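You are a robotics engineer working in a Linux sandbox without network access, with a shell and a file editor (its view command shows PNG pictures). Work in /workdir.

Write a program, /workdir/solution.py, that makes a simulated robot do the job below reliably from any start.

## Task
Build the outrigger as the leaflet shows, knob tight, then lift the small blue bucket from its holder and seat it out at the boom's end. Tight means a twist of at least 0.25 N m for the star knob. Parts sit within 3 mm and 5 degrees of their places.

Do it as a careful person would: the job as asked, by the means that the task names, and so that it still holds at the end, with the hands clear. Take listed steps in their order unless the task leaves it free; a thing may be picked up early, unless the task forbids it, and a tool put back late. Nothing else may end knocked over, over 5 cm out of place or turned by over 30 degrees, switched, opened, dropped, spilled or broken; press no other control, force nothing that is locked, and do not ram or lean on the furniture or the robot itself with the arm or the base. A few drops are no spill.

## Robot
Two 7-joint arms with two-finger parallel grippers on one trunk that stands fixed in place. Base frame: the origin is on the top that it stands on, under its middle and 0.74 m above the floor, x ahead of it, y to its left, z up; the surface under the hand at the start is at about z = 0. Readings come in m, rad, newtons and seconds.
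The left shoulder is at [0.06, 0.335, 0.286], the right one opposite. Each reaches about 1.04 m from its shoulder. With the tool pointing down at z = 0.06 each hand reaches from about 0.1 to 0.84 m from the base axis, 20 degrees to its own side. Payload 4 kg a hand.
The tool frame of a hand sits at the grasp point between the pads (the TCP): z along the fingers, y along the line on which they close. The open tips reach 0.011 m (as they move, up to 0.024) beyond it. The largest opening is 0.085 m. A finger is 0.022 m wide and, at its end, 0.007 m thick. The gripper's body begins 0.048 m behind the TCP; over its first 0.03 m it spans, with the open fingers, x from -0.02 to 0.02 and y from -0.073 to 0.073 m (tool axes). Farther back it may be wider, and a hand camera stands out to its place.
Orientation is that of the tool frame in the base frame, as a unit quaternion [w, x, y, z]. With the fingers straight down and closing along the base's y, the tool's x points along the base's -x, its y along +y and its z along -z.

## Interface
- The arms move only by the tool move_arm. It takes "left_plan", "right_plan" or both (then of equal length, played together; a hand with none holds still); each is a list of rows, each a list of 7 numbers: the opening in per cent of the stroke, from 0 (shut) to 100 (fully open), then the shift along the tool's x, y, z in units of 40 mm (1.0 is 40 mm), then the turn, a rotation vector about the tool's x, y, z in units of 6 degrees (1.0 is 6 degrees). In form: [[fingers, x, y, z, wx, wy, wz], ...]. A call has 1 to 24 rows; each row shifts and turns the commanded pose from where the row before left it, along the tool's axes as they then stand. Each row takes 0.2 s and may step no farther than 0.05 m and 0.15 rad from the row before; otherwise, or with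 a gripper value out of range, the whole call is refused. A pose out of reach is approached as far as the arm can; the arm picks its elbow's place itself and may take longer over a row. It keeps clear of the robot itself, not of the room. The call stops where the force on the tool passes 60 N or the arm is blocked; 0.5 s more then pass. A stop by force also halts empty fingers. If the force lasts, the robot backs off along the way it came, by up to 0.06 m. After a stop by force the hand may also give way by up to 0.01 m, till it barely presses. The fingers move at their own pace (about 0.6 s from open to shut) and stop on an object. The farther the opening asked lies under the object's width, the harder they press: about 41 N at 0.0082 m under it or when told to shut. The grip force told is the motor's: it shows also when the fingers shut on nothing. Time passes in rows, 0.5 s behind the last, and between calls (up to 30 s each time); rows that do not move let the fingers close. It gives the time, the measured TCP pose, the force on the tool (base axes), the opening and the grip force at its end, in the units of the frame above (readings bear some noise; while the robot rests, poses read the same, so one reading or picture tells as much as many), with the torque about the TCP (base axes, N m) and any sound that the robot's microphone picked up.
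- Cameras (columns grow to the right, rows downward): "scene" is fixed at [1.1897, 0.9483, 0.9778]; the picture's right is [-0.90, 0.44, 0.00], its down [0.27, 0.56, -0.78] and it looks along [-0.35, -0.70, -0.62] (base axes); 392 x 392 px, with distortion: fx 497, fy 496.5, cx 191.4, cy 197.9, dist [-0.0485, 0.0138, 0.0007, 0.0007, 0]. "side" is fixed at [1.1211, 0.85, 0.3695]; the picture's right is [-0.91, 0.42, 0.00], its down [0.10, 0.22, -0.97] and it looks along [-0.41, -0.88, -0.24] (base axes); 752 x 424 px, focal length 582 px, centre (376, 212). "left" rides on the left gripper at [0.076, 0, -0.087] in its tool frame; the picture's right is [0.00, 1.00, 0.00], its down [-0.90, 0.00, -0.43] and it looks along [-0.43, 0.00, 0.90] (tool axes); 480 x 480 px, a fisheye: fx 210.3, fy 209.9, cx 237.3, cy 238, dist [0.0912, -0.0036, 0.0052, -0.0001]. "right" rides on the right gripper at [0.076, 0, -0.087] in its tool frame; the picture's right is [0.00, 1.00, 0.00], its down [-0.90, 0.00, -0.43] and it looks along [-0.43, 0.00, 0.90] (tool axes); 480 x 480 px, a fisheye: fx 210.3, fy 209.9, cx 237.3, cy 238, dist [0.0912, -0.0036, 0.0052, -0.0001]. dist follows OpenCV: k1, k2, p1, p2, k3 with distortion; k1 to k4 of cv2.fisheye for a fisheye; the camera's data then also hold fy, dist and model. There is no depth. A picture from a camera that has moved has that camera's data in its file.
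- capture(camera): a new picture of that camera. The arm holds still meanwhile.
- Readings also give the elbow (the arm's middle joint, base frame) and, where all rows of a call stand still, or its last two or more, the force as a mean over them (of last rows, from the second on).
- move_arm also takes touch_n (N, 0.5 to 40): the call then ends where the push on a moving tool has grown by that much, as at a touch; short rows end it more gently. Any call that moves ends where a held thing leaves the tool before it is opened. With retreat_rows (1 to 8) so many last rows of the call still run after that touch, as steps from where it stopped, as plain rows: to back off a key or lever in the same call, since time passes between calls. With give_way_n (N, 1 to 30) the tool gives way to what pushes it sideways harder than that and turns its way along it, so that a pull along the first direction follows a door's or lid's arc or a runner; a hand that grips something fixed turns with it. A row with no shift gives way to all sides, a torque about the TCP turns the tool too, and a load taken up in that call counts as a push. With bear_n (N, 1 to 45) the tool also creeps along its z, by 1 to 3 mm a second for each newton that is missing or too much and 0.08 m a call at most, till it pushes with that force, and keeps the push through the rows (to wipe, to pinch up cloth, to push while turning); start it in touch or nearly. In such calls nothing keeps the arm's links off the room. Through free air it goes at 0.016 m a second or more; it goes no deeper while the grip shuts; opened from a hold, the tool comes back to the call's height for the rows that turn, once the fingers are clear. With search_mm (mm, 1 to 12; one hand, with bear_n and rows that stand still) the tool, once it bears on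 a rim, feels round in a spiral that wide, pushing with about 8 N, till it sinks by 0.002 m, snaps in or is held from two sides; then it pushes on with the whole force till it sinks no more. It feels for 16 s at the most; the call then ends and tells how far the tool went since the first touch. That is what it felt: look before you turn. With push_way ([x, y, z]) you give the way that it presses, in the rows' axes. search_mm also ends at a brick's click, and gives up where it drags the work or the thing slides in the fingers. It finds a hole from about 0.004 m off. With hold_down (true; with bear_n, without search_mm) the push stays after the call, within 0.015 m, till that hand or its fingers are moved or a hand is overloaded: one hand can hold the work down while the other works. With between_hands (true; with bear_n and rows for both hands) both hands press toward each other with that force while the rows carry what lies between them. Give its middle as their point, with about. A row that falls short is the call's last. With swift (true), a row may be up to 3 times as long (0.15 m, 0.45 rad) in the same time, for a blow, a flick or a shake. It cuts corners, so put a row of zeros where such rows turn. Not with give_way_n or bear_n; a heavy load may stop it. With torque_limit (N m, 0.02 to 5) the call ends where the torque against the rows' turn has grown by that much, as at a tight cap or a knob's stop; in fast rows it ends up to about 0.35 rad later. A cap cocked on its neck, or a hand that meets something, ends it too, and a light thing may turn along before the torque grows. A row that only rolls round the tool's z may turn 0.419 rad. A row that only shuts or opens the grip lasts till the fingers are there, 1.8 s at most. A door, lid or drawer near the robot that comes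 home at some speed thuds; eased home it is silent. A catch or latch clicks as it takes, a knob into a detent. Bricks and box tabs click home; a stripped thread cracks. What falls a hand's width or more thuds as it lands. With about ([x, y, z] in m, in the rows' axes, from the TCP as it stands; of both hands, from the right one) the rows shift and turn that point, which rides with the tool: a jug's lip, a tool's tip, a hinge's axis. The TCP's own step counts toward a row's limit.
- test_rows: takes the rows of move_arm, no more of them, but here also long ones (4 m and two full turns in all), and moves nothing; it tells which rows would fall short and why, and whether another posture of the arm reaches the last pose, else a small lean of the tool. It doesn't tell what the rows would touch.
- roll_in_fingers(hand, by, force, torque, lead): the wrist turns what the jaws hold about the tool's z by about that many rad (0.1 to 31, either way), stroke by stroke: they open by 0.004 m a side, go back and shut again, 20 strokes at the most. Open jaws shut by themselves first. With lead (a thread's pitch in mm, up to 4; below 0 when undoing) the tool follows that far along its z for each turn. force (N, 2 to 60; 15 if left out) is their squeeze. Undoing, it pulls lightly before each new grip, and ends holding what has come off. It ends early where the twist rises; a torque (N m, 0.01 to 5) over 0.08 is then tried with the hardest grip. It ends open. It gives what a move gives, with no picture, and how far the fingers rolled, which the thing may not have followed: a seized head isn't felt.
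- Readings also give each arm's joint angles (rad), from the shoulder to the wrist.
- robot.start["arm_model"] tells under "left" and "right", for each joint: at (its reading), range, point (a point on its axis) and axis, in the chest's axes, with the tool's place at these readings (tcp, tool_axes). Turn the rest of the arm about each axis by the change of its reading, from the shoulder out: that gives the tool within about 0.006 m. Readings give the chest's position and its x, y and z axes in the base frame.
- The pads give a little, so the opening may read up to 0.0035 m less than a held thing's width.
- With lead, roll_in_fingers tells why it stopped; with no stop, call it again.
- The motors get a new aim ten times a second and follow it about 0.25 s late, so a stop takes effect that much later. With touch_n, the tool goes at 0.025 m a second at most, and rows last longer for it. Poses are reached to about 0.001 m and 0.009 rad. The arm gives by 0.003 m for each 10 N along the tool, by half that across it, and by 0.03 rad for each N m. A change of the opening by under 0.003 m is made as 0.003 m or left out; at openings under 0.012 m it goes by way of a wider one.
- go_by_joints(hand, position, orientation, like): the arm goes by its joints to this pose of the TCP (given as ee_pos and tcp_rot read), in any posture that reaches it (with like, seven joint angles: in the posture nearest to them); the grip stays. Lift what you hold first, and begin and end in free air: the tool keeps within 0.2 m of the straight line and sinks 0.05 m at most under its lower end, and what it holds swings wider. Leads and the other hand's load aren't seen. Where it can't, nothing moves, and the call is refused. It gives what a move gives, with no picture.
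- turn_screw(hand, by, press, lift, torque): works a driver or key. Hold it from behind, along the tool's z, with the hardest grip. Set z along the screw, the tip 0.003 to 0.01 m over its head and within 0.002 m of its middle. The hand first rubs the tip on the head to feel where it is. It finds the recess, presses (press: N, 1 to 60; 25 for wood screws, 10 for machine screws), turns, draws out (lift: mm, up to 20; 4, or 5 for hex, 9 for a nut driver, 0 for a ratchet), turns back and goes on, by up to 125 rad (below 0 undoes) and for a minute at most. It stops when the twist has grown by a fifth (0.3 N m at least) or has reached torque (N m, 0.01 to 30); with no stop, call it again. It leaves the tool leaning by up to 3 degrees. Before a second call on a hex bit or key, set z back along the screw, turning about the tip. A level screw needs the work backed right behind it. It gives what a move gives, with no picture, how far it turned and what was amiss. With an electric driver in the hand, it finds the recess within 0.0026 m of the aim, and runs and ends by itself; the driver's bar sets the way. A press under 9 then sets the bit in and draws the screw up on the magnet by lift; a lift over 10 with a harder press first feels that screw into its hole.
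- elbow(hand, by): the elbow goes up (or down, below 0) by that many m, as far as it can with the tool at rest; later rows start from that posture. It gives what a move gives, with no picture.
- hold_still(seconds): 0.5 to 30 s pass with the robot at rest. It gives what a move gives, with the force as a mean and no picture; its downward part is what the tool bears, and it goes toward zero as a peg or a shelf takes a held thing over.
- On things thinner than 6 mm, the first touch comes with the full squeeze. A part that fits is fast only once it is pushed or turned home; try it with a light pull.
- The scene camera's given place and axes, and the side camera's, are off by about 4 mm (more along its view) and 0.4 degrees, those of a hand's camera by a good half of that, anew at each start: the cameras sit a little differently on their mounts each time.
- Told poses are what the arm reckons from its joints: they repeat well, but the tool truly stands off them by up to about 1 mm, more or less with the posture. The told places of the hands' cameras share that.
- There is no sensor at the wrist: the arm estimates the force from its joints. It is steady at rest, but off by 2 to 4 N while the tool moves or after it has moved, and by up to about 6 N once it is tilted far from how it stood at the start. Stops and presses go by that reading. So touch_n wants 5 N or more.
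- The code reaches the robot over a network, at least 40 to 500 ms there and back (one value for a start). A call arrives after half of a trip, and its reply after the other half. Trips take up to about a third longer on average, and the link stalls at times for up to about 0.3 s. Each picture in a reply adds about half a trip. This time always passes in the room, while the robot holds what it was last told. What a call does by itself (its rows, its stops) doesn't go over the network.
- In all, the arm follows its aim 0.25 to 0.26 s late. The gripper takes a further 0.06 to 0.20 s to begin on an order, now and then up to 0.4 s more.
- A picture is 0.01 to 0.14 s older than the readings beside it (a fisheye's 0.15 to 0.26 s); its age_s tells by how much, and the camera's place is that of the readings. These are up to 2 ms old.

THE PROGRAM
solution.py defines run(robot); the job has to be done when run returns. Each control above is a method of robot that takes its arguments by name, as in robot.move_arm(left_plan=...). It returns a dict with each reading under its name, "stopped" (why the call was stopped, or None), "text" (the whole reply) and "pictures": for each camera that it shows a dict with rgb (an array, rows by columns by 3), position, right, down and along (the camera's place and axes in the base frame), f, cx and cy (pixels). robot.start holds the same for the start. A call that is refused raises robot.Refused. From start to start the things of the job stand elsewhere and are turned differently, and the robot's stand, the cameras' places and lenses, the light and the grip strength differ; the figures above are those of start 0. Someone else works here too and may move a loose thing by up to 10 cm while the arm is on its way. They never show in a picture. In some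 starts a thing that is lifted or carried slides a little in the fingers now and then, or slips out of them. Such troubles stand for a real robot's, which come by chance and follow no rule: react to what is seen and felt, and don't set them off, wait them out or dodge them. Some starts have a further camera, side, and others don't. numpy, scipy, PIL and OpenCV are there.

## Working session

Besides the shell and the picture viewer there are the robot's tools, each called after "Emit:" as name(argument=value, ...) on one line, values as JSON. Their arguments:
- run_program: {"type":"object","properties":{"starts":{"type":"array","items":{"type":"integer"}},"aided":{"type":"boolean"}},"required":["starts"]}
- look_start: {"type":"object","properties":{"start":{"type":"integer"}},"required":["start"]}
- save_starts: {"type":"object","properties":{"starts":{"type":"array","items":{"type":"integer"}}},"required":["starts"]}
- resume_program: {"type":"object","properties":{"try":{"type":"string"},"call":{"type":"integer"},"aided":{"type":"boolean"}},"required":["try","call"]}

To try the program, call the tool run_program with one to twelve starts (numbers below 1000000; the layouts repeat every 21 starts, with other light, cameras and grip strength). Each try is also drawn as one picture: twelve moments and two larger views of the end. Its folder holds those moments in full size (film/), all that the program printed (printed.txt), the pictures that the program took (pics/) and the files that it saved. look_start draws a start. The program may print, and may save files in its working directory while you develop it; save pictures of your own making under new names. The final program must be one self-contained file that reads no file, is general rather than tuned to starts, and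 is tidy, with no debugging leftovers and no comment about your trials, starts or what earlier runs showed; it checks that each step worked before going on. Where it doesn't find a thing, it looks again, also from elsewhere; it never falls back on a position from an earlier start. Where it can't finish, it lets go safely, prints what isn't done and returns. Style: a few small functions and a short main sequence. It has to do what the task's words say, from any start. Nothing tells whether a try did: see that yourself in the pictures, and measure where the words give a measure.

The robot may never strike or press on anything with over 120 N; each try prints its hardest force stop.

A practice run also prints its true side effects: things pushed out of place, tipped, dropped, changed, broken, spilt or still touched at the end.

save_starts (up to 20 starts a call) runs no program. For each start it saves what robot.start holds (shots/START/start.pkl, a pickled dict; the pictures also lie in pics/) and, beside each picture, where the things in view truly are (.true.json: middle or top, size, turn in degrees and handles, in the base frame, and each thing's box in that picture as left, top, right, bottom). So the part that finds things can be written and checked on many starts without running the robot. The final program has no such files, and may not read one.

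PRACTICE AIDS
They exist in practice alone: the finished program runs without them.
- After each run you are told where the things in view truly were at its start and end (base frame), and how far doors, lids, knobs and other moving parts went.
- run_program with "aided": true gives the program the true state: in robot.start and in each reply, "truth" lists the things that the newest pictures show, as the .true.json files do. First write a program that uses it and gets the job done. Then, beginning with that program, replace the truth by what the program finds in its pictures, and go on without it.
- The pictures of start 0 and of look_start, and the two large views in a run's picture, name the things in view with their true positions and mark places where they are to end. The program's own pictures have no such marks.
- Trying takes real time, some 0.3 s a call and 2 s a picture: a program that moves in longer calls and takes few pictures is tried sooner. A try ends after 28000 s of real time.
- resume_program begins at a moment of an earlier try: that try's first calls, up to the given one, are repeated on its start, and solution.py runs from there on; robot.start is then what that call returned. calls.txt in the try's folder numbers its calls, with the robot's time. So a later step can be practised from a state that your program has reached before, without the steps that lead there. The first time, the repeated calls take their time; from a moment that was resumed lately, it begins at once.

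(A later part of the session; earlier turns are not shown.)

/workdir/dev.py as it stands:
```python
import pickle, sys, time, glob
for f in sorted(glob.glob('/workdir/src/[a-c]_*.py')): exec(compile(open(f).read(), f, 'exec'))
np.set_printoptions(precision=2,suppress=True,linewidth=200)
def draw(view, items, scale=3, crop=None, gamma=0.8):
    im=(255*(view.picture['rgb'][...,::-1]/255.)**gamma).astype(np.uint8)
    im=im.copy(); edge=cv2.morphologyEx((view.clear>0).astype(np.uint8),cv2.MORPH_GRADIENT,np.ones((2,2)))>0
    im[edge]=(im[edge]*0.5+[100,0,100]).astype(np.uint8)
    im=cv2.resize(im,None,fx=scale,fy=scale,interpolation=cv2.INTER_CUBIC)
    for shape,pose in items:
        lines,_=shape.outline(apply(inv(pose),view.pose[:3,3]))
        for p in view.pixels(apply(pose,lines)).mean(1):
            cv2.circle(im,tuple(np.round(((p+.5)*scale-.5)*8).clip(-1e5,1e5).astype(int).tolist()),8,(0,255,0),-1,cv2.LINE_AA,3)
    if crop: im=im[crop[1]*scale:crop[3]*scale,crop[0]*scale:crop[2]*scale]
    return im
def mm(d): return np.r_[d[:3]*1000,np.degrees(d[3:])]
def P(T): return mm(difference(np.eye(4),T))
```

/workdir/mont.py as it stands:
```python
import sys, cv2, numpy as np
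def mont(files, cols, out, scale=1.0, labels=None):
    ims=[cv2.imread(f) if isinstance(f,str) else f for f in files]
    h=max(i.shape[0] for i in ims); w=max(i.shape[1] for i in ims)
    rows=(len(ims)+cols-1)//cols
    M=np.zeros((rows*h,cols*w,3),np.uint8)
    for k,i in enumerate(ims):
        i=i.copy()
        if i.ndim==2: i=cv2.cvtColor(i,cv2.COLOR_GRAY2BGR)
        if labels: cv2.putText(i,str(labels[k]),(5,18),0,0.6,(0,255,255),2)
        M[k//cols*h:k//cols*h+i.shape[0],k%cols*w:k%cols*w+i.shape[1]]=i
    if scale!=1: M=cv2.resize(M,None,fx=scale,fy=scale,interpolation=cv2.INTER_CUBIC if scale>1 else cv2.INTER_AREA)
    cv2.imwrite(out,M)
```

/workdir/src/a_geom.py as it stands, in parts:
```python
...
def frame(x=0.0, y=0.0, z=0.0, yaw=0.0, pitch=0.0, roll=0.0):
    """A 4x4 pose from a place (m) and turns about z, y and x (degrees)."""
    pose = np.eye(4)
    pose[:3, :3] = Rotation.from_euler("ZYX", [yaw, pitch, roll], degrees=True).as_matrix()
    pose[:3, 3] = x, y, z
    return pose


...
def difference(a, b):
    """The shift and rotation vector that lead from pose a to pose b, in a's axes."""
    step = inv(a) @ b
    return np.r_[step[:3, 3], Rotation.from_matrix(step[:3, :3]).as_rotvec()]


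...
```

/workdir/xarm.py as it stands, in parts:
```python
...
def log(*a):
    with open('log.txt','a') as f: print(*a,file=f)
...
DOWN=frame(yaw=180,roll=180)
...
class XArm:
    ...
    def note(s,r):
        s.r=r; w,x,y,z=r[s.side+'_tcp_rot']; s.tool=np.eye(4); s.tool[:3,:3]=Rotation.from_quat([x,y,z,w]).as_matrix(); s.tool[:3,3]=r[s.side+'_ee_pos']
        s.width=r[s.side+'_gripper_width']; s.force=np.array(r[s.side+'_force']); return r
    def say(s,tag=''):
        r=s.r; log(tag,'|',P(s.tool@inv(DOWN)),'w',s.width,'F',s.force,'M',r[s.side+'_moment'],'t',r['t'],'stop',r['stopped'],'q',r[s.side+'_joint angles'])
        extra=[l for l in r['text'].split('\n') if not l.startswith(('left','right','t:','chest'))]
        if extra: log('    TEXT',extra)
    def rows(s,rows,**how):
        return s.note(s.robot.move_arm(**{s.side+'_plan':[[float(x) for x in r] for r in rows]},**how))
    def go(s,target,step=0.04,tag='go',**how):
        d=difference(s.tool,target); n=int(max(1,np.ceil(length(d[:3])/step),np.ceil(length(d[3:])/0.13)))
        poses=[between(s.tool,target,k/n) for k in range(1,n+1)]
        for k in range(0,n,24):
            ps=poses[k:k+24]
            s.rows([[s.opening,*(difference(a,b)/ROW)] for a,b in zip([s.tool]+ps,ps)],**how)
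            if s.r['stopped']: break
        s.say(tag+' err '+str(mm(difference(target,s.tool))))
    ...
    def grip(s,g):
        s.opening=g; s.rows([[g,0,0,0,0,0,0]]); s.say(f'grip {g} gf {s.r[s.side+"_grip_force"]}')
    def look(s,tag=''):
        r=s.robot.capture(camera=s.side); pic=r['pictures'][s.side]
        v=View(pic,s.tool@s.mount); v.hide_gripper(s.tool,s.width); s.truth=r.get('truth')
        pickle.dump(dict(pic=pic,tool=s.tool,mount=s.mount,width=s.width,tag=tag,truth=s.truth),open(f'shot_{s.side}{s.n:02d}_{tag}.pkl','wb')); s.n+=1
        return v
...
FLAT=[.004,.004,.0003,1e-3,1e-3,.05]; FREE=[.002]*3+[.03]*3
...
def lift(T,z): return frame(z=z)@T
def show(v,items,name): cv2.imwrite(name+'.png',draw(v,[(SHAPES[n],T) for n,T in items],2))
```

View /workdir/v/a.png

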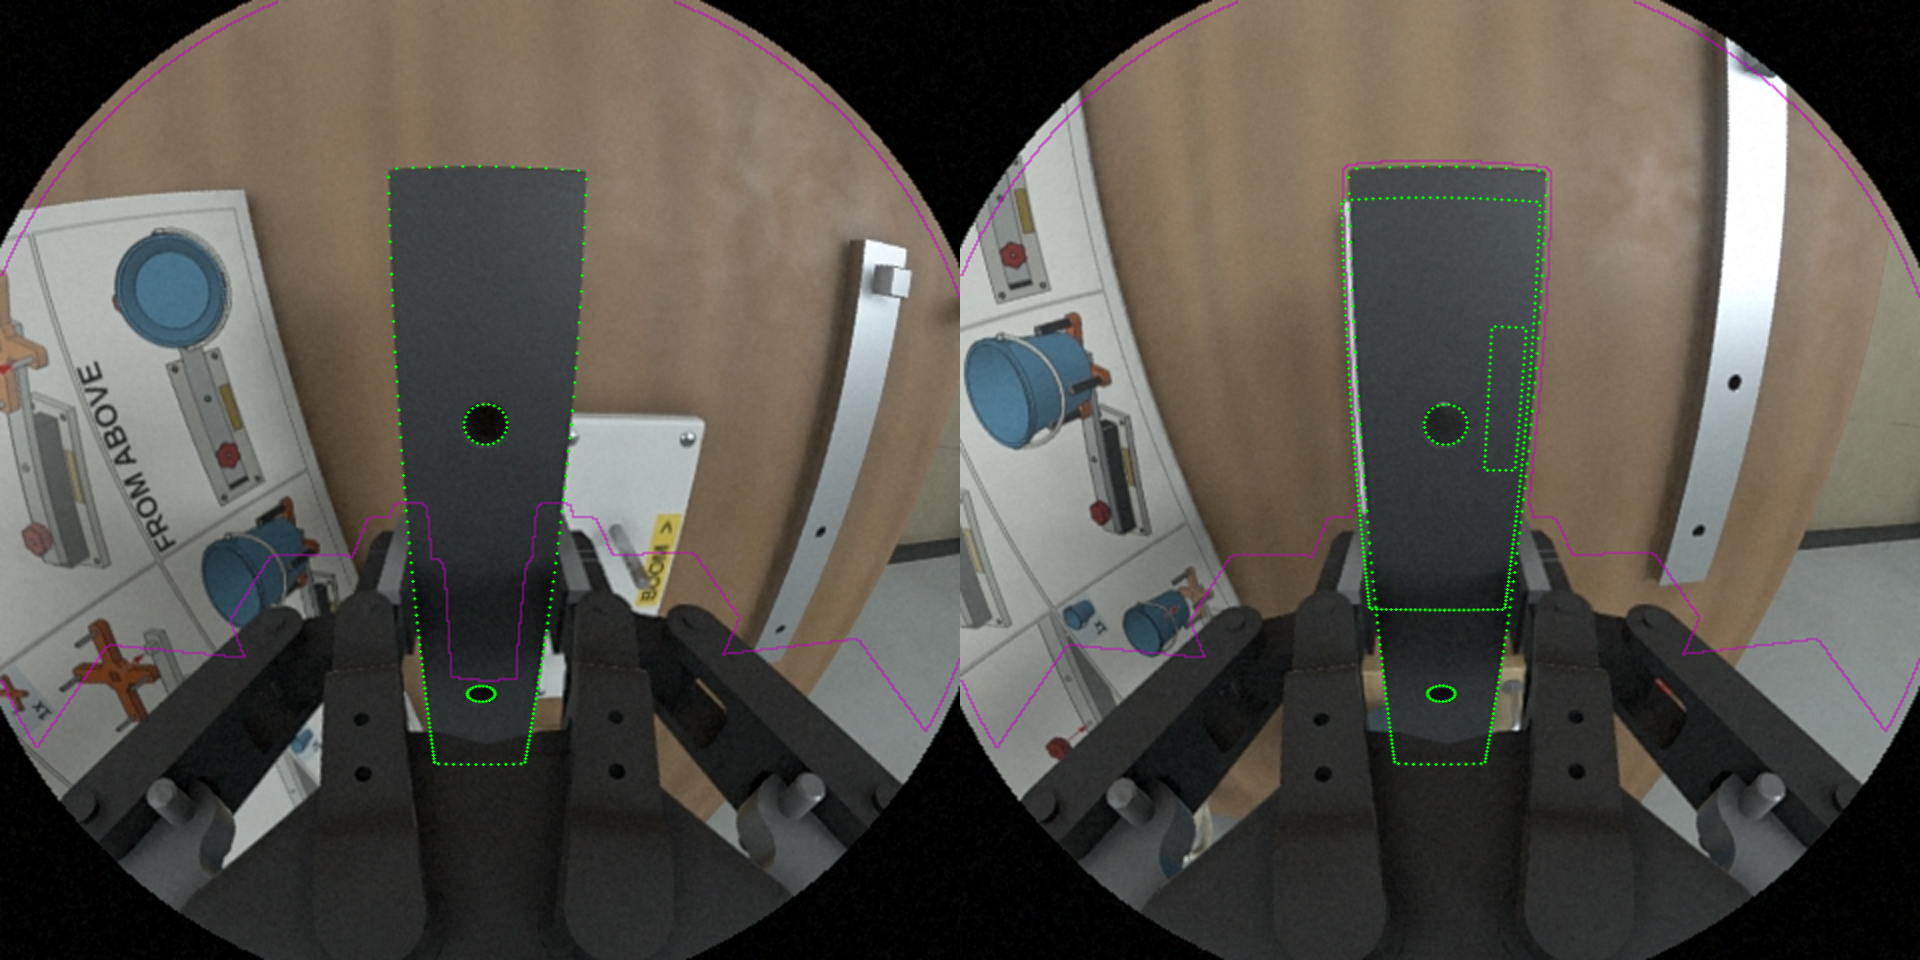

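```bash
cd /workdir && cat runs/008_start0/calls.txt | tail -8 | cut -c1-200; cat > solution.py <<'E'
import sys; sys.path.insert(0, '/workdir')
from xarm import *
def run(robot):
    a = XArm(robot, 'right', 0)
    a.say('start')
    seatT = a.tool.copy(); seatT[:3,:3] = (frame(yaw=-89.9)@DOWN)[:3,:3]; seatT[:3,3] = (0.605,-0.2203,0.041)
    for dx,dy,yaw in [(1,0,0),(0,1,0),(1.5,0,0),(0,-1.5,0),(-2.5,0,0),(0,2.5,0),(0,0,2),(3,2,1)]:
        off = frame(dx/1000,dy/1000)@seatT@frame(yaw=yaw)
        a.go(lift(a.tool,0.115-a.tool[2,3]),tag='up'); a.go(lift(off,0.072),tag='over'); a.go(lift(off,0.072),tag='over')
        a.go(lift(off,-0.003),step=0.01,touch_n=8,tag=f'== insert {dx} {dy} {yaw}')
        for k in range(2):
          if a.tool[2,3]>0.045:
            a.rows([[0,0,0,0,0,0,0]]*3,bear_n=10,search_mm=4); a.say('   search')
E
```

```text
21 23.9 s move_arm
22 24.7 s move_arm
23 24.8 s capture
24 25.8 s move_arm
25 26.8 s move_arm
26 27.9 s move_arm
27 31.6 s move_arm
28 31.7 s capture
```

Emit:
resume_program(try="008_start0", call=27)

```text
start 0: the program ran to its end; ended at 117 s after 37 calls; force stops 0; side effects: og riser is still touched; picture: runs/009_start0/film.png
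truly, at the start (base frame, m): riser block middle [0.528, -0.121, 0.016], turned 89.0 degrees; boom middle [0.755, -0.159, 0.013], turned 93.0 degrees; carrier cross middle [0.529, 0.314, 0.024], turned -159.0 degrees; small bucket middle [0.596, -0.473, 0.082], turned 93.0 degrees; guide sleeve middle [0.854, -0.022, 0.029], turned -43.0 degrees; guide sleeve middle [0.843, 0.149, 0.029], turned -10.0 degrees; guide sleeve middle [0.691, 0.119, 0.029], turned -63.0 degrees; guide sleeve middle [0.708, 0.253, 0.029], turned -96.0 degrees; star knob middle [0.773, -0.427, 0.009], turned -78.0 degrees; outrigger leaflet middle [0.356, -0.217, 0.133], turned 99.0 degrees; small bucket handle middle [0.65, -0.47, 0.109], turned to -25.0 degrees (shut -25.0, open 205.0); small bucket holder middle [0.596, -0.473, 0.03], turned 93.0 degrees; calculator middle [0.31, 0.35, 0.01], turned 104.0 degrees
truly, at the end (base frame, m): riser block middle [0.605, -0.22, 0.028], turned 90.0 degrees; boom middle [0.755, -0.159, 0.013], turned 93.0 degrees; carrier cross middle [0.529, 0.314, 0.024], turned -159.0 degrees; small bucket middle [0.596, -0.473, 0.082], turned 93.0 degrees; guide sleeve middle [0.854, -0.022, 0.029], turned -43.0 degrees; guide sleeve middle [0.843, 0.149, 0.029], turned -10.0 degrees; guide sleeve middle [0.691, 0.119, 0.029], turned -63.0 degrees; guide sleeve middle [0.708, 0.253, 0.029], turned -96.0 degrees; star knob middle [0.773, -0.427, 0.009], turned -78.0 degrees; outrigger leaflet middle [0.356, -0.217, 0.133], turned 99.0 degrees; small bucket holder middle [0.596, -0.473, 0.03], turned 93.0 degrees; small bucket handle middle [0.65, -0.47, 0.109], turned to -25.0 degrees (shut -25.0, open 205.0); calculator middle [0.31, 0.35, 0.01],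 turned 104.0 degrees; peg strip middle [0.78, 0.16, 0.013], turned 90.0 degrees
truly, parts that move: small bucket handle turns from -25 (shut) to 205 (open) degrees: -25 at the start, -25 to -25 on the way, -25 at the end
```

```bash
cd /workdir/runs/009_start0 && grep -v '^up\|^over' log.txt | cut -c1-330
```

```text
start | [ 605.5  -220.7    40.7    -0.     -0.13  -89.68] w 0.036 F [ 1.7 -0.5  3.4] M [0.19, 0.32, -0.03] t 31.6 stop None q [-0.047, 0.923, -0.45, 1.417, 0.459, 0.904, 1.044]
== insert 1 0 0 err [  0.5    0.8  -66.2    0.24   0.24  -0.22] | [ 606.8  -219.8   104.2    -0.      0.38  -89.68] w 0.036 F [-0.2  1.6 -1.4] M [-0.25, 0.2, -0.07] t 36.0 stop stopped in row 3 (right hand): the force on the tool changed by as much as was asked; the commanded pose now lies on the row's line, as far along as the 
    TEXT ["stopped in row 3 (right hand): the force on the tool changed by as much as was asked; the commanded pose now lies on the row's line, as far along as the tool got"]
   search | [ 605.7  -220.4    40.8     1.4     1.4   -89.83] w 0.036 F [1.2 2.3 0.4] M [-0.37, 0.36, 0.07] t 45.2 stop stopped in row 3 (right hand): it sank and bears again, or is held from two sides; the commanded pose is now the measured one q [-0.072, 0.923, -0.463, 1.422, 0.435, 0.89, 1.073]
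    TEXT ['the right tool went since the first touch: [-0.0015, -0.0009, -0.0617]', 'stopped in row 3 (right hand): it sank and bears again, or is held from two sides; the commanded pose is now the measured one']
== insert 0 1 0 err [-1.    0.5  -3.8   0.16  0.49  0.1 ] | [ 605.5  -220.3    41.8     0.25    0.51  -90.  ] w 0.036 F [ 0.1 -2.3 -1.6] M [0.04, 0.35, 0.19] t 51.8 stop stopped in row 8 (right hand): the force on the tool changed by as much as was asked; the commanded pose now lies on the row's line, as far along as the tool go
    TEXT ["stopped in row 8 (right hand): the force on the tool changed by as much as was asked; the commanded pose now lies on the row's line, as far along as the tool got"]
== insert 1.5 0 0 err [ 0.   -0.8  -4.7  -0.08 -0.24  0.02] | [ 605.7  -220.3    42.7    -0.13   -0.25  -89.92] w 0.036 F [ 1.8  0.5 -2.1] M [-0.15, 0.38, -0.02] t 58.5 stop stopped in row 8 (right hand): the force on the tool changed by as much as was asked; the commanded pose now lies on the row's line, as far along as the too
    TEXT ["stopped in row 8 (right hand): the force on the tool changed by as much as was asked; the commanded pose now lies on the row's line, as far along as the tool got"]
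== insert 0 -1.5 0 err [ 0.4   0.3  -2.3  -0.32  0.81  0.26] | [ 605.3  -221.4    40.3     0.89    0.38  -90.16] w 0.036 F [1.4 0.7 3.8] M [0.75, 0.33, 0.1] t 64.9 stop None q [-0.051, 0.916, -0.438, 1.428, 0.435, 0.885, 1.058]
== insert -2.5 0 0 err [ -0.4    1.9  -43.5   -0.57  -0.41   0.1 ] | [ 604.4  -220.7    81.5     0.13   -0.76  -90.  ] w 0.036 F [ 3.7  2.8 -0.1] M [-0.24, 0.32, 0.09] t 70.1 stop stopped in row 5 (right hand): the force on the tool changed by as much as was asked; the commanded pose now lies on the row's line, as far along as t
    TEXT ["stopped in row 5 (right hand): the force on the tool changed by as much as was asked; the commanded pose now lies on the row's line, as far along as the tool got"]
   search | [ 605.1  -220.4    40.5     0.64    0.64  -90.32] w 0.036 F [-0.4  2.5  4.2] M [-0.24, 0.11, 0.1] t 76.5 stop stopped in row 3 (right hand): it sank and bears again, or is held from two sides; the commanded pose is now the measured one q [-0.047, 0.918, -0.433, 1.421, 0.426, 0.892, 1.063]
    TEXT ['the right tool went since the first touch: [0.0008, 0.0004, -0.0408]', 'stopped in row 3 (right hand): it sank and bears again, or is held from two sides; the commanded pose is now the measured one']
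== insert 0 2.5 0 err [  0.2    0.8  -64.9   -0.08  -0.24   0.1 ] | [ 605.8  -217.6   102.9    -0.13   -0.25  -90.  ] w 0.036 F [ 0.5 -0.3  0.5] M [0.05, 0.22, -0.06] t 80.9 stop stopped in row 3 (right hand): the force on the tool changed by as much as was asked; the commanded pose now lies on the row's line, as far along as th
    TEXT ["stopped in row 3 (right hand): the force on the tool changed by as much as was asked; the commanded pose now lies on the row's line, as far along as the tool got"]
   search | [ 605.7  -221.3    40.1     1.15    1.15  -89.83] w 0.036 F [2.7 0.4 0.9] M [0.09, 0.65, -0.04] t 89.6 stop stopped in row 3 (right hand): it sank and bears again, or is held from two sides; the commanded pose is now the measured one q [-0.059, 0.92, -0.44, 1.422, 0.417, 0.887, 1.084]
    TEXT ['the right tool went since the first touch: [0.0001, -0.0039, -0.0622]', 'stopped in row 3 (right hand): it sank and bears again, or is held from two sides; the commanded pose is now the measured one']
== insert 0 0 2 err [  0.33   0.99 -51.5   -0.09  -0.24   0.21] | [ 606.   -220.     89.5    -0.13   -0.26  -92.11] w 0.036 F [ 3.6  2.  -1.4] M [-0.46, 0.51, 0.19] t 94.5 stop stopped in row 4 (right hand): the force on the tool changed by as much as was asked; the commanded pose now lies on the row's line, as far along as the 
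    TEXT ["stopped in row 4 (right hand): the force on the tool changed by as much as was asked; the commanded pose now lies on the row's line, as far along as the tool got"]
   search | [ 605.5  -220.9    40.1     0.64    0.64  -90.16] w 0.036 F [ 0.7 -0.9 -1.7] M [0.21, 0.23, -0.02] t 104.0 stop stopped in row 3 (right hand): it sank and bears again, or is held from two sides; the commanded pose is now the measured one q [-0.044, 0.918, -0.428, 1.421, 0.421, 0.892, 1.068]
    TEXT ['the right tool went since the first touch: [-0.0006, -0.0008, -0.049]', 'stopped in row 3 (right hand): it sank and bears again, or is held from two sides; the commanded pose is now the measured one']
== insert 3 2 1 err [  0.11   0.4  -64.9   -0.24  -0.08  -0.25] | [ 608.4  -218.2   102.9     0.13   -0.25  -90.65] w 0.036 F [ 1.   2.2 -1.1] M [-0.42, 0.25, 0.14] t 109.7 stop stopped in row 3 (right hand): the force on the tool changed by as much as was asked; the commanded pose now lies on the row's line, as far along as the
    TEXT ["stopped in row 3 (right hand): the force on the tool changed by as much as was asked; the commanded pose now lies on the row's line, as far along as the tool got"]
   search | [ 605.2  -220.5    39.9     1.27    1.27  -89.67] w 0.036 F [ 0.1  0.5 -0.3] M [-0.08, 0.06, 0.09] t 117.3 stop stopped in row 3 (right hand): it sank and bears again, or is held from two sides; the commanded pose is now the measured one q [-0.058, 0.918, -0.436, 1.424, 0.412, 0.883, 1.091]
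    TEXT ['the right tool went since the first touch: [-0.003, -0.0028, -0.0616]', 'stopped in row 3 (right hand): it sank and bears again, or is held from two sides; the commanded pose is now the measured one']
```

```bash
cd /workdir && cat >> xarm.py <<'E'
PLATE0=frame(.6048,-.2197,0,90.05)
def tool(part,x=0,z=0,yaw=180,y=0,pitch=0,roll=0): return part@frame(x,y,z,yaw)@DOWN@frame(pitch=pitch,roll=roll)
def pick(a,name,pose,grasp,opening,up=0.09,look=0.05,squeeze=0,over=0.16):
    a.go(lift(a.tool,max(0,over-a.tool[2,3]))); a.opening=opening
    g=pose@grasp; a.go(lift(g,over-g[2,3])); a.go(g@frame(z=-look)); v=a.look(name)
    pose,q=fit(v,SHAPES[name],pose,FLAT); log(name,P(pose),q); show(v,[(name,pose)],name+'_table')
    g=pose@grasp; a.go(g@frame(z=-0.02)); a.go(g,touch_n=10); f0=a.force
    a.grip(squeeze); held=inv(a.tool)@pose
    a.go(lift(a.tool,up)); log('weight',f0-a.force)
    return inhand(a,name,held,'_held')
def inhand(a,name,held,tag):
    v=a.look(name+tag); T,q=fit(v,SHAPES[name],a.tool@held,FREE); log('in hand',name,mm(difference(a.tool@held,T)),q); show(v,[(name,T)],name+tag); return inv(a.tool)@T
def seat_it(a,name,held,seat,entry,over=0.012,search=True,bear=10):
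    goal=lift(seat,entry+over)@inv(held); a.go(lift(goal,max(0,a.tool[2,3]-goal[2,3]))); a.go(goal)
    held=inhand(a,name,held,'_hover'); a.go(lift(seat,entry+0.005)@inv(held))
    a.go(lift(seat,-0.003)@inv(held),step=0.01,touch_n=8,tag='insert'); log(name,'rel seat',mm(difference(seat,a.tool@held)))
    for k in range(2):
        if search and difference(seat,a.tool@held)[2]>0.003:
            a.rows([[a.opening,0,0,0,0,0,0]]*3,bear_n=bear,search_mm=4); a.say('search'); log(name,'rel seat',mm(difference(seat,a.tool@held)))
    return inhand(a,name,held,'_in')
E
cat > solution.py <<'E'
import sys; sys.path.insert(0, '/workdir')
from xarm import *
def run(robot):
    a = XArm(robot, 'right', 0)
    a.grip(70)
    held = pick(a,'boom',frame(.755,-.159,0,92.6),tool(np.eye(4),-0.04,0.026,0),70,over=0.12)
    seat = PLATE0@frame(.07,0,.044)
    held = seat_it(a,'boom',held,seat,0.035)
    a.grip(70); a.go(lift(a.tool,0.06)); v=a.look('boomset')
    T,q=fit(v,SHAPES['boom'],seat,FREE); log('boom seated',mm(difference(seat,T)),q); show(v,[('boom',T)],'boom_set')
    a.go(tool(PLATE0,-0.045,0.2,0))
    knob=frame(.773,-.427,0,-78)
    held = pick(a,'knob',knob,tool(np.eye(4),0,0.027,120),70,over=0.15,up=0.1)
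    seat = PLATE0@frame(-.045,0,.056,-30)
    held = seat_it(a,'knob',held,seat,0.023,search=False)
E
```

```text
(no output)
```

Emit:
resume_program(try="008_start0", call=27)

```text
start 0: the program ran to its end; ended at 81 s after 35 calls; force stops 0; side effects: og knob is still touched; picture: runs/010_start0/film.png
truly, at the start (base frame, m): riser block middle [0.528, -0.121, 0.016], turned 89.0 degrees; boom middle [0.755, -0.159, 0.013], turned 93.0 degrees; carrier cross middle [0.529, 0.314, 0.024], turned -159.0 degrees; small bucket middle [0.596, -0.473, 0.082], turned 93.0 degrees; guide sleeve middle [0.854, -0.022, 0.029], turned -43.0 degrees; guide sleeve middle [0.843, 0.149, 0.029], turned -10.0 degrees; guide sleeve middle [0.691, 0.119, 0.029], turned -63.0 degrees; guide sleeve middle [0.708, 0.253, 0.029], turned -96.0 degrees; star knob middle [0.773, -0.427, 0.009], turned -78.0 degrees; outrigger leaflet middle [0.356, -0.217, 0.133], turned 99.0 degrees; small bucket handle middle [0.65, -0.47, 0.109], turned to -25.0 degrees (shut -25.0, open 205.0); small bucket holder middle [0.596, -0.473, 0.03], turned 93.0 degrees; calculator middle [0.31, 0.35, 0.01], turned 104.0 degrees
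truly, at the end (base frame, m): riser block middle [0.605, -0.22, 0.028], turned 90.0 degrees; boom middle [0.605, -0.151, 0.057], turned 90.0 degrees; carrier cross middle [0.529, 0.314, 0.024], turned -159.0 degrees; small bucket middle [0.596, -0.473, 0.082], turned 93.0 degrees; guide sleeve middle [0.854, -0.022, 0.029], turned -43.0 degrees; guide sleeve middle [0.843, 0.149, 0.029], turned -10.0 degrees; guide sleeve middle [0.691, 0.119, 0.029], turned -63.0 degrees; guide sleeve middle [0.708, 0.253, 0.029], turned -96.0 degrees; star knob middle [0.605, -0.265, 0.072], turned 60.0 degrees; small bucket handle middle [0.65, -0.47, 0.109], turned to -25.0 degrees (shut -25.0, open 205.0); small bucket holder middle [0.596, -0.473, 0.03], turned 93.0 degrees; outrigger leaflet middle [0.358, -0.216, 0.133], turned 99.0 degrees; calculator middle [0.31, 0.35, 0.01], turned 104.0 degrees
truly, parts that move: small bucket handle turns from -25 (shut) to 205 (open) degrees: -25 at the start, -25 to -25 on the way, -25 at the end
```

```bash
cd /workdir/runs/010_start0 && grep -v TEXT log.txt | cut -c1-230; python -c "
import sys; sys.path.insert(0,'/workdir')
from mont import mont
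mont(['boom_table.png','boom_held.png','boom_hover.png','boom_set.png','knob_hover.png','knob_in.png'],3,'/workdir/v/a.png',0.66)"
```

```text
grip 70 gf 0.0 | [ 605.3  -220.6    40.7    -0.     -0.13  -89.6 ] w 0.0592 F [1.  0.2 0.9] M [-0.19, 0.4, 0.08] t 33.2 stop None q [-0.047, 0.923, -0.45, 1.417, 0.459, 0.906, 1.044]
go err [ 0.61 -0.7   2.2   0.24 -0.4  -0.  ] | [ 604.6  -220.    117.8    -0.51   -0.25  -89.59] w 0.0592 F [ 0.8  2.1 -0.5] M [-0.32, 0.27, -0.2] t 34.3 stop None q [-0.058, 0.819, -0.489, 1.351, 0.408, 1.077, 1.082]
go err [ 1.14  0.07  1.   -0.16 -0.    0.33] | [ 756.8  -200.1   119.      0.13    0.13   92.27] w 0.0592 F [1.1 1.2 0.4] M [-0.16, 0.26, -0.01] t 39.7 stop None q [0.213, 1.215, 0.195, 0.367, -0.183, 1.569, -1.676]
go err [-0.84 -0.42 -0.9   0.08 -0.08 -0.32] | [ 757.2  -198.1    76.9    -0.     -0.13   92.92] w 0.0592 F [ 0.3  1.3 -0.8] M [-0.26, 0.25, 0.01] t 40.8 stop None q [0.223, 1.232, 0.19, 0.466, -0.182, 1.45, -1.656]
boom [ 755.5  -156.74    0.55   -0.01    0.01   92.61] 1.0
go err [ 0.11  0.02 -0.84  0.08 -0.09  0.17] | [ 757.3  -196.8    47.4    -0.     -0.13   92.43] w 0.0592 F [ 1.3 -1.   1. ] M [0.06, 0.36, -0.04] t 42.2 stop None q [0.227, 1.257, 0.19, 0.503, -0.185, 1.388, -1.663]
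go err [ 0.33 -0.47  1.06  0.   -0.17  0.17] | [ 757.8  -197.     25.5     0.13   -0.13   92.43] w 0.0592 F [0.3 0.6 2.2] M [-0.03, 0.17, 0.22] t 43.7 stop None q [0.229, 1.281, 0.19, 0.518, -0.187, 1.351, -1.662]
grip 0 gf 40.8 | [ 757.5  -197.1    26.2     0.13   -0.13   92.75] w 0.0339 F [-0.5  0.   2.4] M [-0.12, 0.1, 0.16] t 45.5 stop None q [0.227, 1.279, 0.188, 0.52, -0.187, 1.351, -1.653]
go err [-0.14  0.99  2.2  -0.34  0.48  0.  ] | [ 756.5  -197.    114.     -0.      0.51   92.75] w 0.0339 F [-1.1  1.5 -5.3] M [-0.41, 0.07, -0.05] t 46.7 stop None q [0.22, 1.225, 0.195, 0.36, -0.18, 1.569, -1.674]
weight [ 1.4 -0.9  7.5]
in hand boom [-0.59 -0.08 -0.89  0.32 -0.02  0.13] 0.983739837398374
go err [-1.12  0.11 -1.45  0.57 -0.09  0.23] | [ 604.5  -188.4   119.     -0.51   -0.89   89.84] w 0.0339 F [-0.5 -0.6 -3.1] M [-0.04, -0.01, 0.03] t 48.7 stop None q [0.363, 0.757, 0.202, 1.367, -0.166, 1.018, -1.702]
go err [ 0.19 -0.98  0.65 -0.24 -0.09 -0.42] | [ 605.6  -189.7   116.9     0.13   -0.25   90.49] w 0.0339 F [ 0.8 -1.1 -4.1] M [-0.1, 0.27, -0.15] t 49.6 stop None q [0.354, 0.771, 0.199, 1.346, -0.166, 1.038, -1.689]
in hand boom [-0.03 -0.06  0.09 -0.34 -0.1  -0.01] 0.926829268292683
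go err [-0.14 -0.59  0.23  0.01  0.05  0.24] | [ 605.3  -189.3   110.3    -0.     -0.     89.84] w 0.0339 F [ 1.2 -2.  -2.8] M [0.05, 0.34, -0.08] t 50.7 stop None q [0.361, 0.78, 0.204, 1.353, -0.168, 1.025, -1.702]
insert err [-0.14 -0.39 -2.57  0.01 -0.11  0.08] | [ 605.1  -189.3    70.1     0.13   -0.13   90.  ] w 0.0339 F [0.9 0.1 1.9] M [0.1, 0.52, 0.19] t 53.0 stop None q [0.346, 0.836, 0.176, 1.386, -0.164, 0.934, -1.7]
boom rel seat [ 0.19 -0.45 -0.35 -0.01 -0.11 -0.08]
in hand boom [ 0.02  0.02  0.27  0.03 -0.05 -0.  ] 0.8211382113821138
grip 70 gf 0.0 | [ 605.   -189.4    70.2     0.13   -0.13   89.84] w 0.0597 F [ 1.7  0.4 -0.3] M [0.11, 0.45, 0.17] t 55.4 stop None q [0.346, 0.834, 0.176, 1.388, -0.164, 0.932, -1.7]
go err [-0.09  0.6   2.6   0.08  0.08 -0.  ] | [ 604.4  -189.3   127.6    -0.     -0.13   89.84] w 0.0597 F [2.2 0.8 0.1] M [-0.15, 0.4, 0.14] t 56.6 stop None q [0.354, 0.756, 0.192, 1.337, -0.154, 1.061, -1.71]
boom seated [ 0.09 -0.93  1.16 -0.03 -0.4  -0.3 ] 0.9457013574660633
go err [ 0.5  -0.36 -0.8   0.08 -0.24  0.13] | [ 605.2  -265.2   200.8     0.13   -0.25   89.92] w 0.0597 F [1.1 1.8 1.3] M [-0.06, 0.23, -0.03] t 58.1 stop None q [0.229, 0.649, 0.209, 1.29, -0.138, 1.215, -1.585]
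go err [-0.4  -0.1   0.6  -0.    0.16 -0.49] | [ 605.3  -264.8   200.2    -0.     -0.13   90.4 ] w 0.0597 F [1.4 1.9 1.2] M [-0.15, 0.19, -0.22] t 59.0 stop None q [0.229, 0.651, 0.208, 1.288, -0.136, 1.215, -1.58]
go err [ 2.29  1.79  0.7   0.23 -0.28  0.06] | [ 770.1  -427.2   149.3    -0.12   -0.35   41.94] w 0.0597 F [ 1.5 -1.3  0.4] M [0.26, 0.19, -0.08] t 64.8 stop None q [-0.103, 1.316, 1.541, 0.04, -1.532, 1.819, -2.265]
go err [-1.46 -0.77 -0.2  -0.06  0.47  0.06] | [ 774.6  -426.6    77.2    -0.12    0.47   41.94] w 0.0597 F [ 0.   0.6 -0.1] M [-0.07, 0.17, -0.01] t 66.3 stop None q [0.002, 1.431, 1.726, 0.272, -1.677, 1.752, -2.136]
knob [ 772.57 -426.53    0.22    0.     -0.    -77.26] 0.8902439024390244
go err [-0.34 -0.27 -0.28 -0.25  0.03 -0.18] | [ 773.   -426.5    47.5     0.23    0.12   42.92] w 0.0597 F [ 2.4 -0.8  1. ] M [0.01, 0.52, 0.02] t 67.4 stop None q [0.045, 1.475, 1.707, 0.384, -1.665, 1.714, -2.054]
go err [ 0.98 -0.81 -1.38  0.34 -0.23  0.44] | [ 772.4  -427.8    28.6    -0.23   -0.35   42.31] w 0.0597 F [ 1.   0.1 -0.4] M [-0.03, 0.28, 0.12] t 68.9 stop None q [0.073, 1.503, 1.696, 0.454, -1.656, 1.681, -2.023]
grip 0 gf 40.9 | [ 772.5  -426.9    27.4    -0.     -0.     42.45] w 0.04 F [0.3 1.3 3.2] M [-0.2, 0.25, -0.05] t 70.6 stop None q [0.065, 1.503, 1.693, 0.431, -1.655, 1.684, -2.035]
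go err [-0.26  0.58  0.7  -0.04  0.11  0.  ] | [ 772.3  -426.3   126.7    -0.      0.12   42.45] w 0.04 F [1.5 0.8 0.5] M [0.04, 0.44, -0.03] t 71.9 stop None q [-0.065, 1.353, 1.682, 0.119, -1.656, 1.803, -2.215]
weight [-0.5 -0.7 -0.9]
in hand knob [-0.29  0.94 -0.57  1.05  0.79 -0.33] 0.9107142857142857
go err [-0.65  0.93 -0.32 -0.16  0.06  0.09] | [ 604.8  -265.7   127.      2.16    0.   -179.99] w 0.04 F [1.6 1.7 1.9] M [-0.3, 0.35, 0.02] t 76.7 stop None q [0.761, 1.262, 1.648, 1.449, -1.286, 1.663, 0.716]
go err [ 0.25  0.03 -0.22  0.18 -0.16  0.09] | [ 605.7  -264.8   119.      1.8     0.54 -179.99] w 0.04 F [1.4 1.1 2.5] M [-0.19, 0.35, 0.05] t 77.5 stop None q [0.756, 1.269, 1.634, 1.45, -1.295, 1.655, 0.716]
in hand knob [ 0.13  0.06  0.14  0.42 -0.15 -0.28] 0.9107142857142857
go err [ 0.26  0.45  1.14  0.06  0.24 -0.43] | [ 605.6  -265.2   110.5     2.87   -0.18 -179.17] w 0.04 F [2.1 1.3 1.3] M [-0.25, 0.53, 0.02] t 78.7 stop None q [0.766, 1.279, 1.627, 1.475, -1.306, 1.627, 0.74]
insert err [  0.29  -0.42 -10.27   0.06   0.23   0.03] | [ 605.3  -264.3    90.9     2.87   -0.18 -179.63] w 0.04 F [2.1 1.  1.2] M [-0.07, 0.31, 0.11] t 80.7 stop stopped in row 3 (right hand): the force on the tool changed by as
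knob rel seat [ 0.47  0.14  7.27 -0.17 -0.17 -0.02]
in hand knob [ 0.58 -0.75  1.03  0.35 -0.27  0.03] 0.8888888888888888
```

View /workdir/v/a.png

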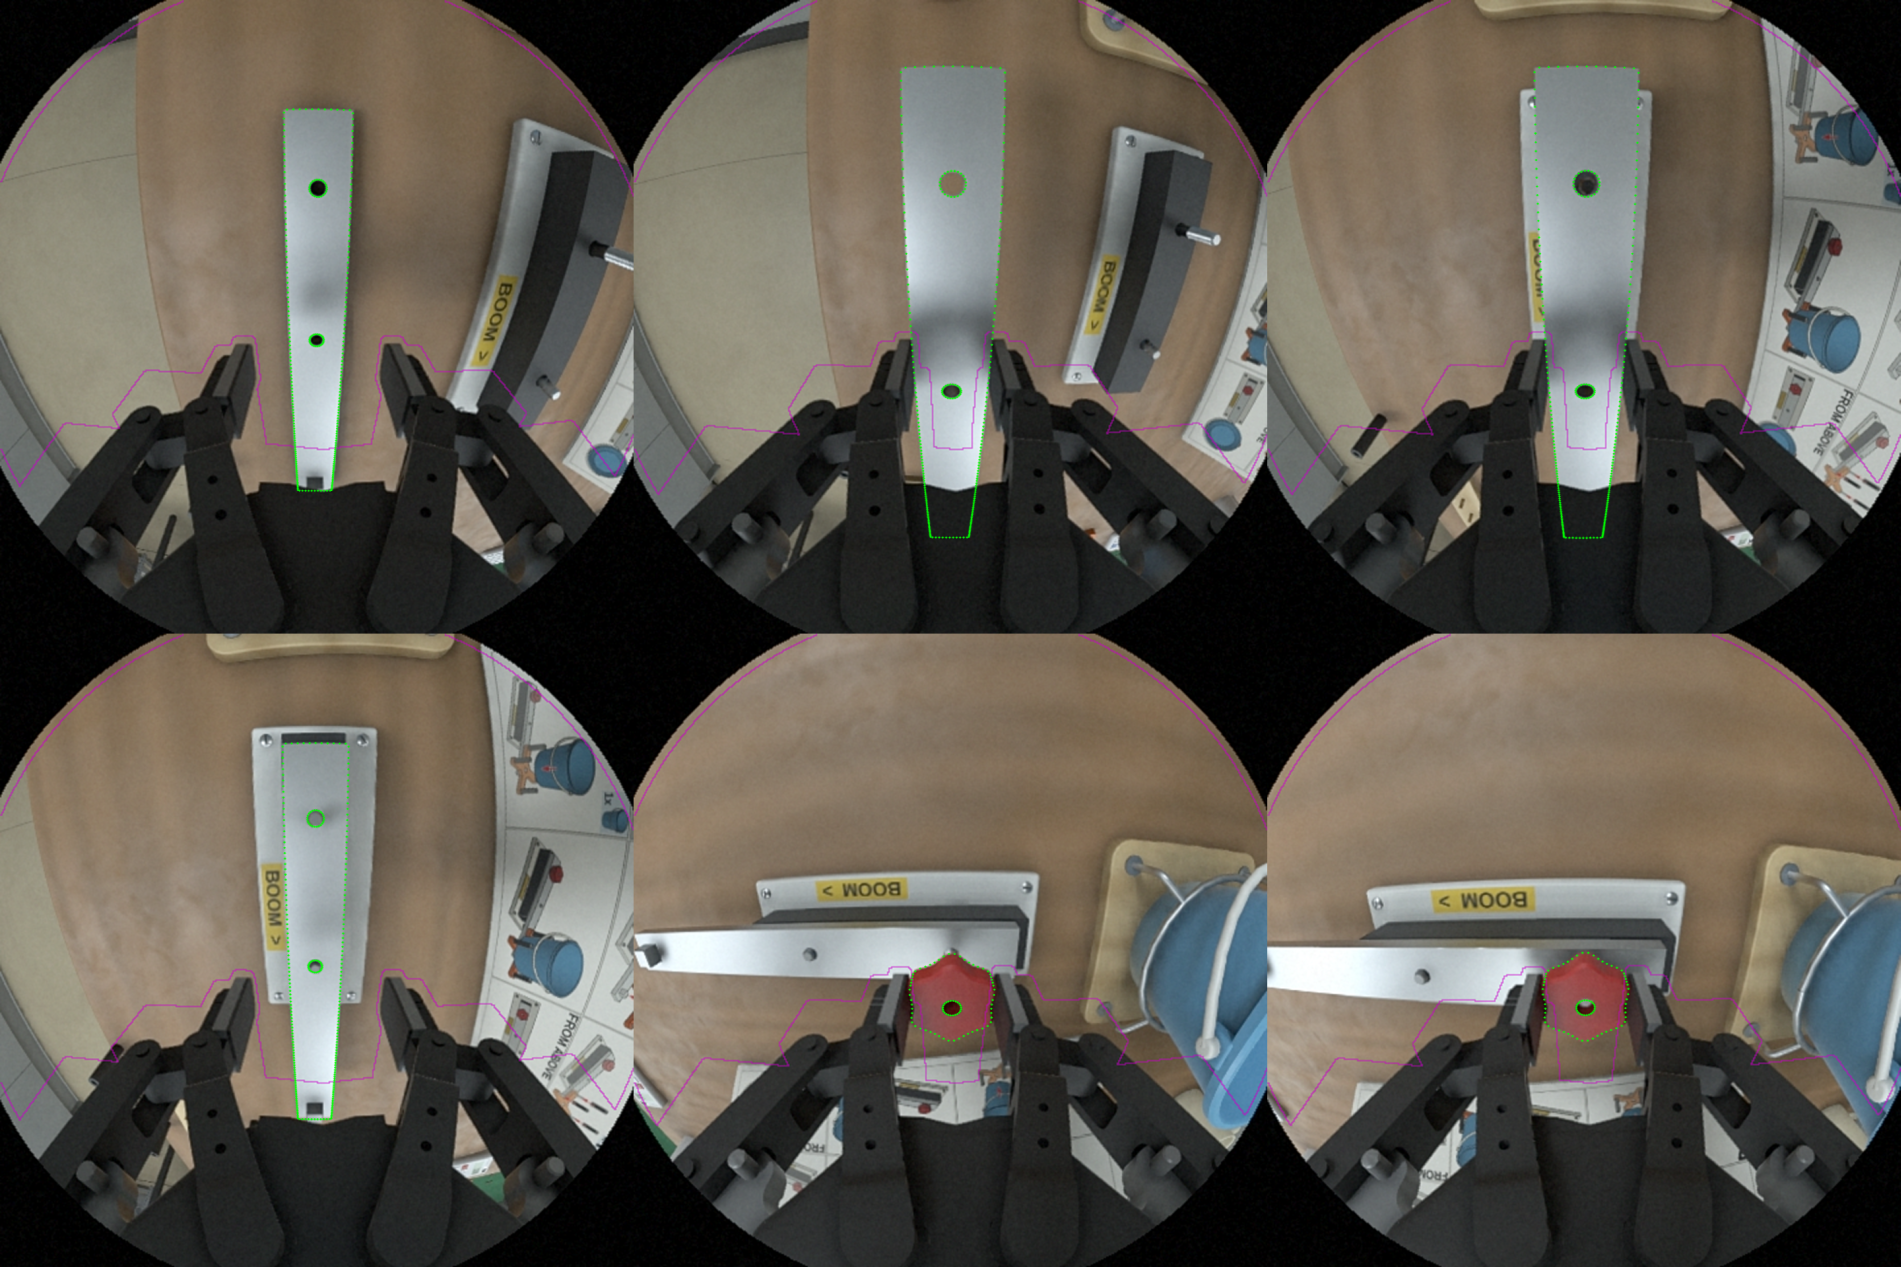

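```bash
cd /workdir && tail -3 runs/010_start0/calls.txt; cat > solution.py <<'E'
import sys; sys.path.insert(0, '/workdir')
from xarm import *
def run(robot):
    a = XArm(robot, 'right', 0)
    a.say('start'); log(a.r['right_elbow'])
    a.note(robot.elbow(hand='right', by=0.3)); a.say('elbow'); log(a.r['right_elbow'])
    seat = PLATE0@frame(-.045,0,.056,-30)
    for k in range(3):
        a.note(robot.roll_in_fingers(hand='right', by=12, force=15, torque=0.5, lead=1.25)); a.say('roll'); log({k:v for k,v in a.r.items() if not k.startswith(('left','right_','chest','text'))}, a.r['right_elbow'])
        v=a.look('rolled'); T,q=fit(v,SHAPES['knob'],lift(seat,0.003),[.001,.001,.004,.001,.001,.5]); log('knob',mm(difference(seat,T)),q); show(v,[('knob',T)],f'roll{k}')
E
```

```text
60 78.7 s move_arm
61 80.7 s move_arm
62 80.8 s capture
```

Emit:
resume_program(try="010_start0", call=61)

```text
start 0: the program ran to its end; ended at 256 s after 7 calls; force stops 0; side effects: none; picture: runs/011_start0/film.png
truly, at the start (base frame, m): riser block middle [0.528, -0.121, 0.016], turned 89.0 degrees; boom middle [0.755, -0.159, 0.013], turned 93.0 degrees; carrier cross middle [0.529, 0.314, 0.024], turned -159.0 degrees; small bucket middle [0.596, -0.473, 0.082], turned 93.0 degrees; guide sleeve middle [0.854, -0.022, 0.029], turned -43.0 degrees; guide sleeve middle [0.843, 0.149, 0.029], turned -10.0 degrees; guide sleeve middle [0.691, 0.119, 0.029], turned -63.0 degrees; guide sleeve middle [0.708, 0.253, 0.029], turned -96.0 degrees; star knob middle [0.773, -0.427, 0.009], turned -78.0 degrees; outrigger leaflet middle [0.356, -0.217, 0.133], turned 99.0 degrees; small bucket handle middle [0.65, -0.47, 0.109], turned to -25.0 degrees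 (shut -25.0, open 205.0); small bucket holder middle [0.596, -0.473, 0.03], turned 93.0 degrees; calculator middle [0.31, 0.35, 0.01], turned 104.0 degrees
truly, at the end (base frame, m): riser block middle [0.605, -0.22, 0.028], turned 90.0 degrees; boom middle [0.605, -0.151, 0.057], turned 90.0 degrees; carrier cross middle [0.529, 0.314, 0.024], turned -159.0 degrees; small bucket middle [0.596, -0.473, 0.082], turned 93.0 degrees; guide sleeve middle [0.854, -0.022, 0.029], turned -43.0 degrees; guide sleeve middle [0.843, 0.149, 0.029], turned -10.0 degrees; guide sleeve middle [0.691, 0.119, 0.029], turned -63.0 degrees; guide sleeve middle [0.708, 0.253, 0.029], turned -96.0 degrees; star knob middle [0.605, -0.265, 0.065], turned 151.0 degrees; small bucket handle middle [0.65, -0.47, 0.109], turned to -25.0 degrees (shut -25.0, open 205.0); small bucket holder middle [0.596, -0.473, 0.03], turned 93.0 degrees; outrigger leaflet middle [0.358, -0.216, 0.133], turned 99.0 degrees; calculator middle [0.31, 0.35, 0.01], turned 104.0 degrees
truly, parts that move: small bucket handle turns from -25 (shut) to 205 (open) degrees: -25 at the start, -25 to -25 on the way, -25 at the end
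```

```bash
cd /workdir/runs/011_start0 && cat log.txt | cut -c1-420; python -c "
import sys; sys.path.insert(0,'/workdir')
from mont import mont
mont(['roll0.png','roll1.png','roll2.png'],3,'/workdir/v/a.png',0.6)"
```

```text
start | [ 605.4  -264.5    90.9     2.87   -0.18 -179.63] w 0.04 F [2.1 1.  1.2] M [-0.07, 0.31, 0.11] t 80.7 stop stopped in row 3 (right hand): the force on the tool changed by as much as was asked; the commanded pose now lies on the row's line, as far along as the tool got q [0.77, 1.311, 1.611, 1.492, -1.333, 1.604, 0.74]
    TEXT ["stopped in row 3 (right hand): the force on the tool changed by as much as was asked; the commanded pose now lies on the row's line, as far along as the tool got"]
[0.3609, -0.054, 0.388]
elbow | [ 605.5  -264.4    91.      2.87   -0.18 -179.63] w 0.04 F [2.2 1.3 0.2] M [-0.19, 0.29, 0.04] t 83.8 stop None q [0.354, 0.782, 0.408, 1.473, -0.353, 0.927, 0.157]
[0.342, -0.232, 0.583]
roll | [ 604.9  -264.7    88.6    -1.39   -1.63   32.77] w 0.0589 F [-0.3  1.3  1.9] M [-0.22, 0.15, -0.19] t 134.2 stop None q [0.532, 0.853, 0.733, 1.485, -0.618, 1.009, -2.225]
    TEXT ['fingers rolled: 12.008', 'strokes: 5']
{'stopped': None, 't': 134.2, 'fingers rolled': 12.008, 'strokes': 5, 'pictures': {}} [0.339, -0.1742, 0.559]
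knob [-0.92  0.63  6.61 -0.   -0.    3.74] 0.2682926829268293
roll | [ 605.3  -264.     86.5    -1.69   -1.45   65.5 ] w 0.0597 F [ 0.8 -0.4 -0.4] M [-0.02, 0.15, -0.08] t 195.2 stop None q [0.436, 0.81, 0.545, 1.487, -0.468, 0.941, -1.763]
    TEXT ['fingers rolled: 12.008', 'strokes: 5']
{'stopped': None, 't': 195.2, 'fingers rolled': 12.008, 'strokes': 5, 'pictures': {}} [0.341, -0.2061, 0.5741]
knob [-0.57 -0.32  3.82  0.    0.    2.16] 0.7560975609756098
roll | [ 605.5  -263.6    84.5    -2.33   -1.3    97.53] w 0.0597 F [2.  0.6 0.2] M [-0.15, 0.44, 0.07] t 255.5 stop None q [0.349, 0.784, 0.386, 1.489, -0.333, 0.894, -1.304]
    TEXT ['fingers rolled: 12.008', 'strokes: 5']
{'stopped': None, 't': 255.5, 'fingers rolled': 12.008, 'strokes': 5, 'pictures': {}} [0.3431, -0.2331, 0.582]
knob [-0.2  -0.39  2.89  0.   -0.    7.39] 0.18292682926829268
```

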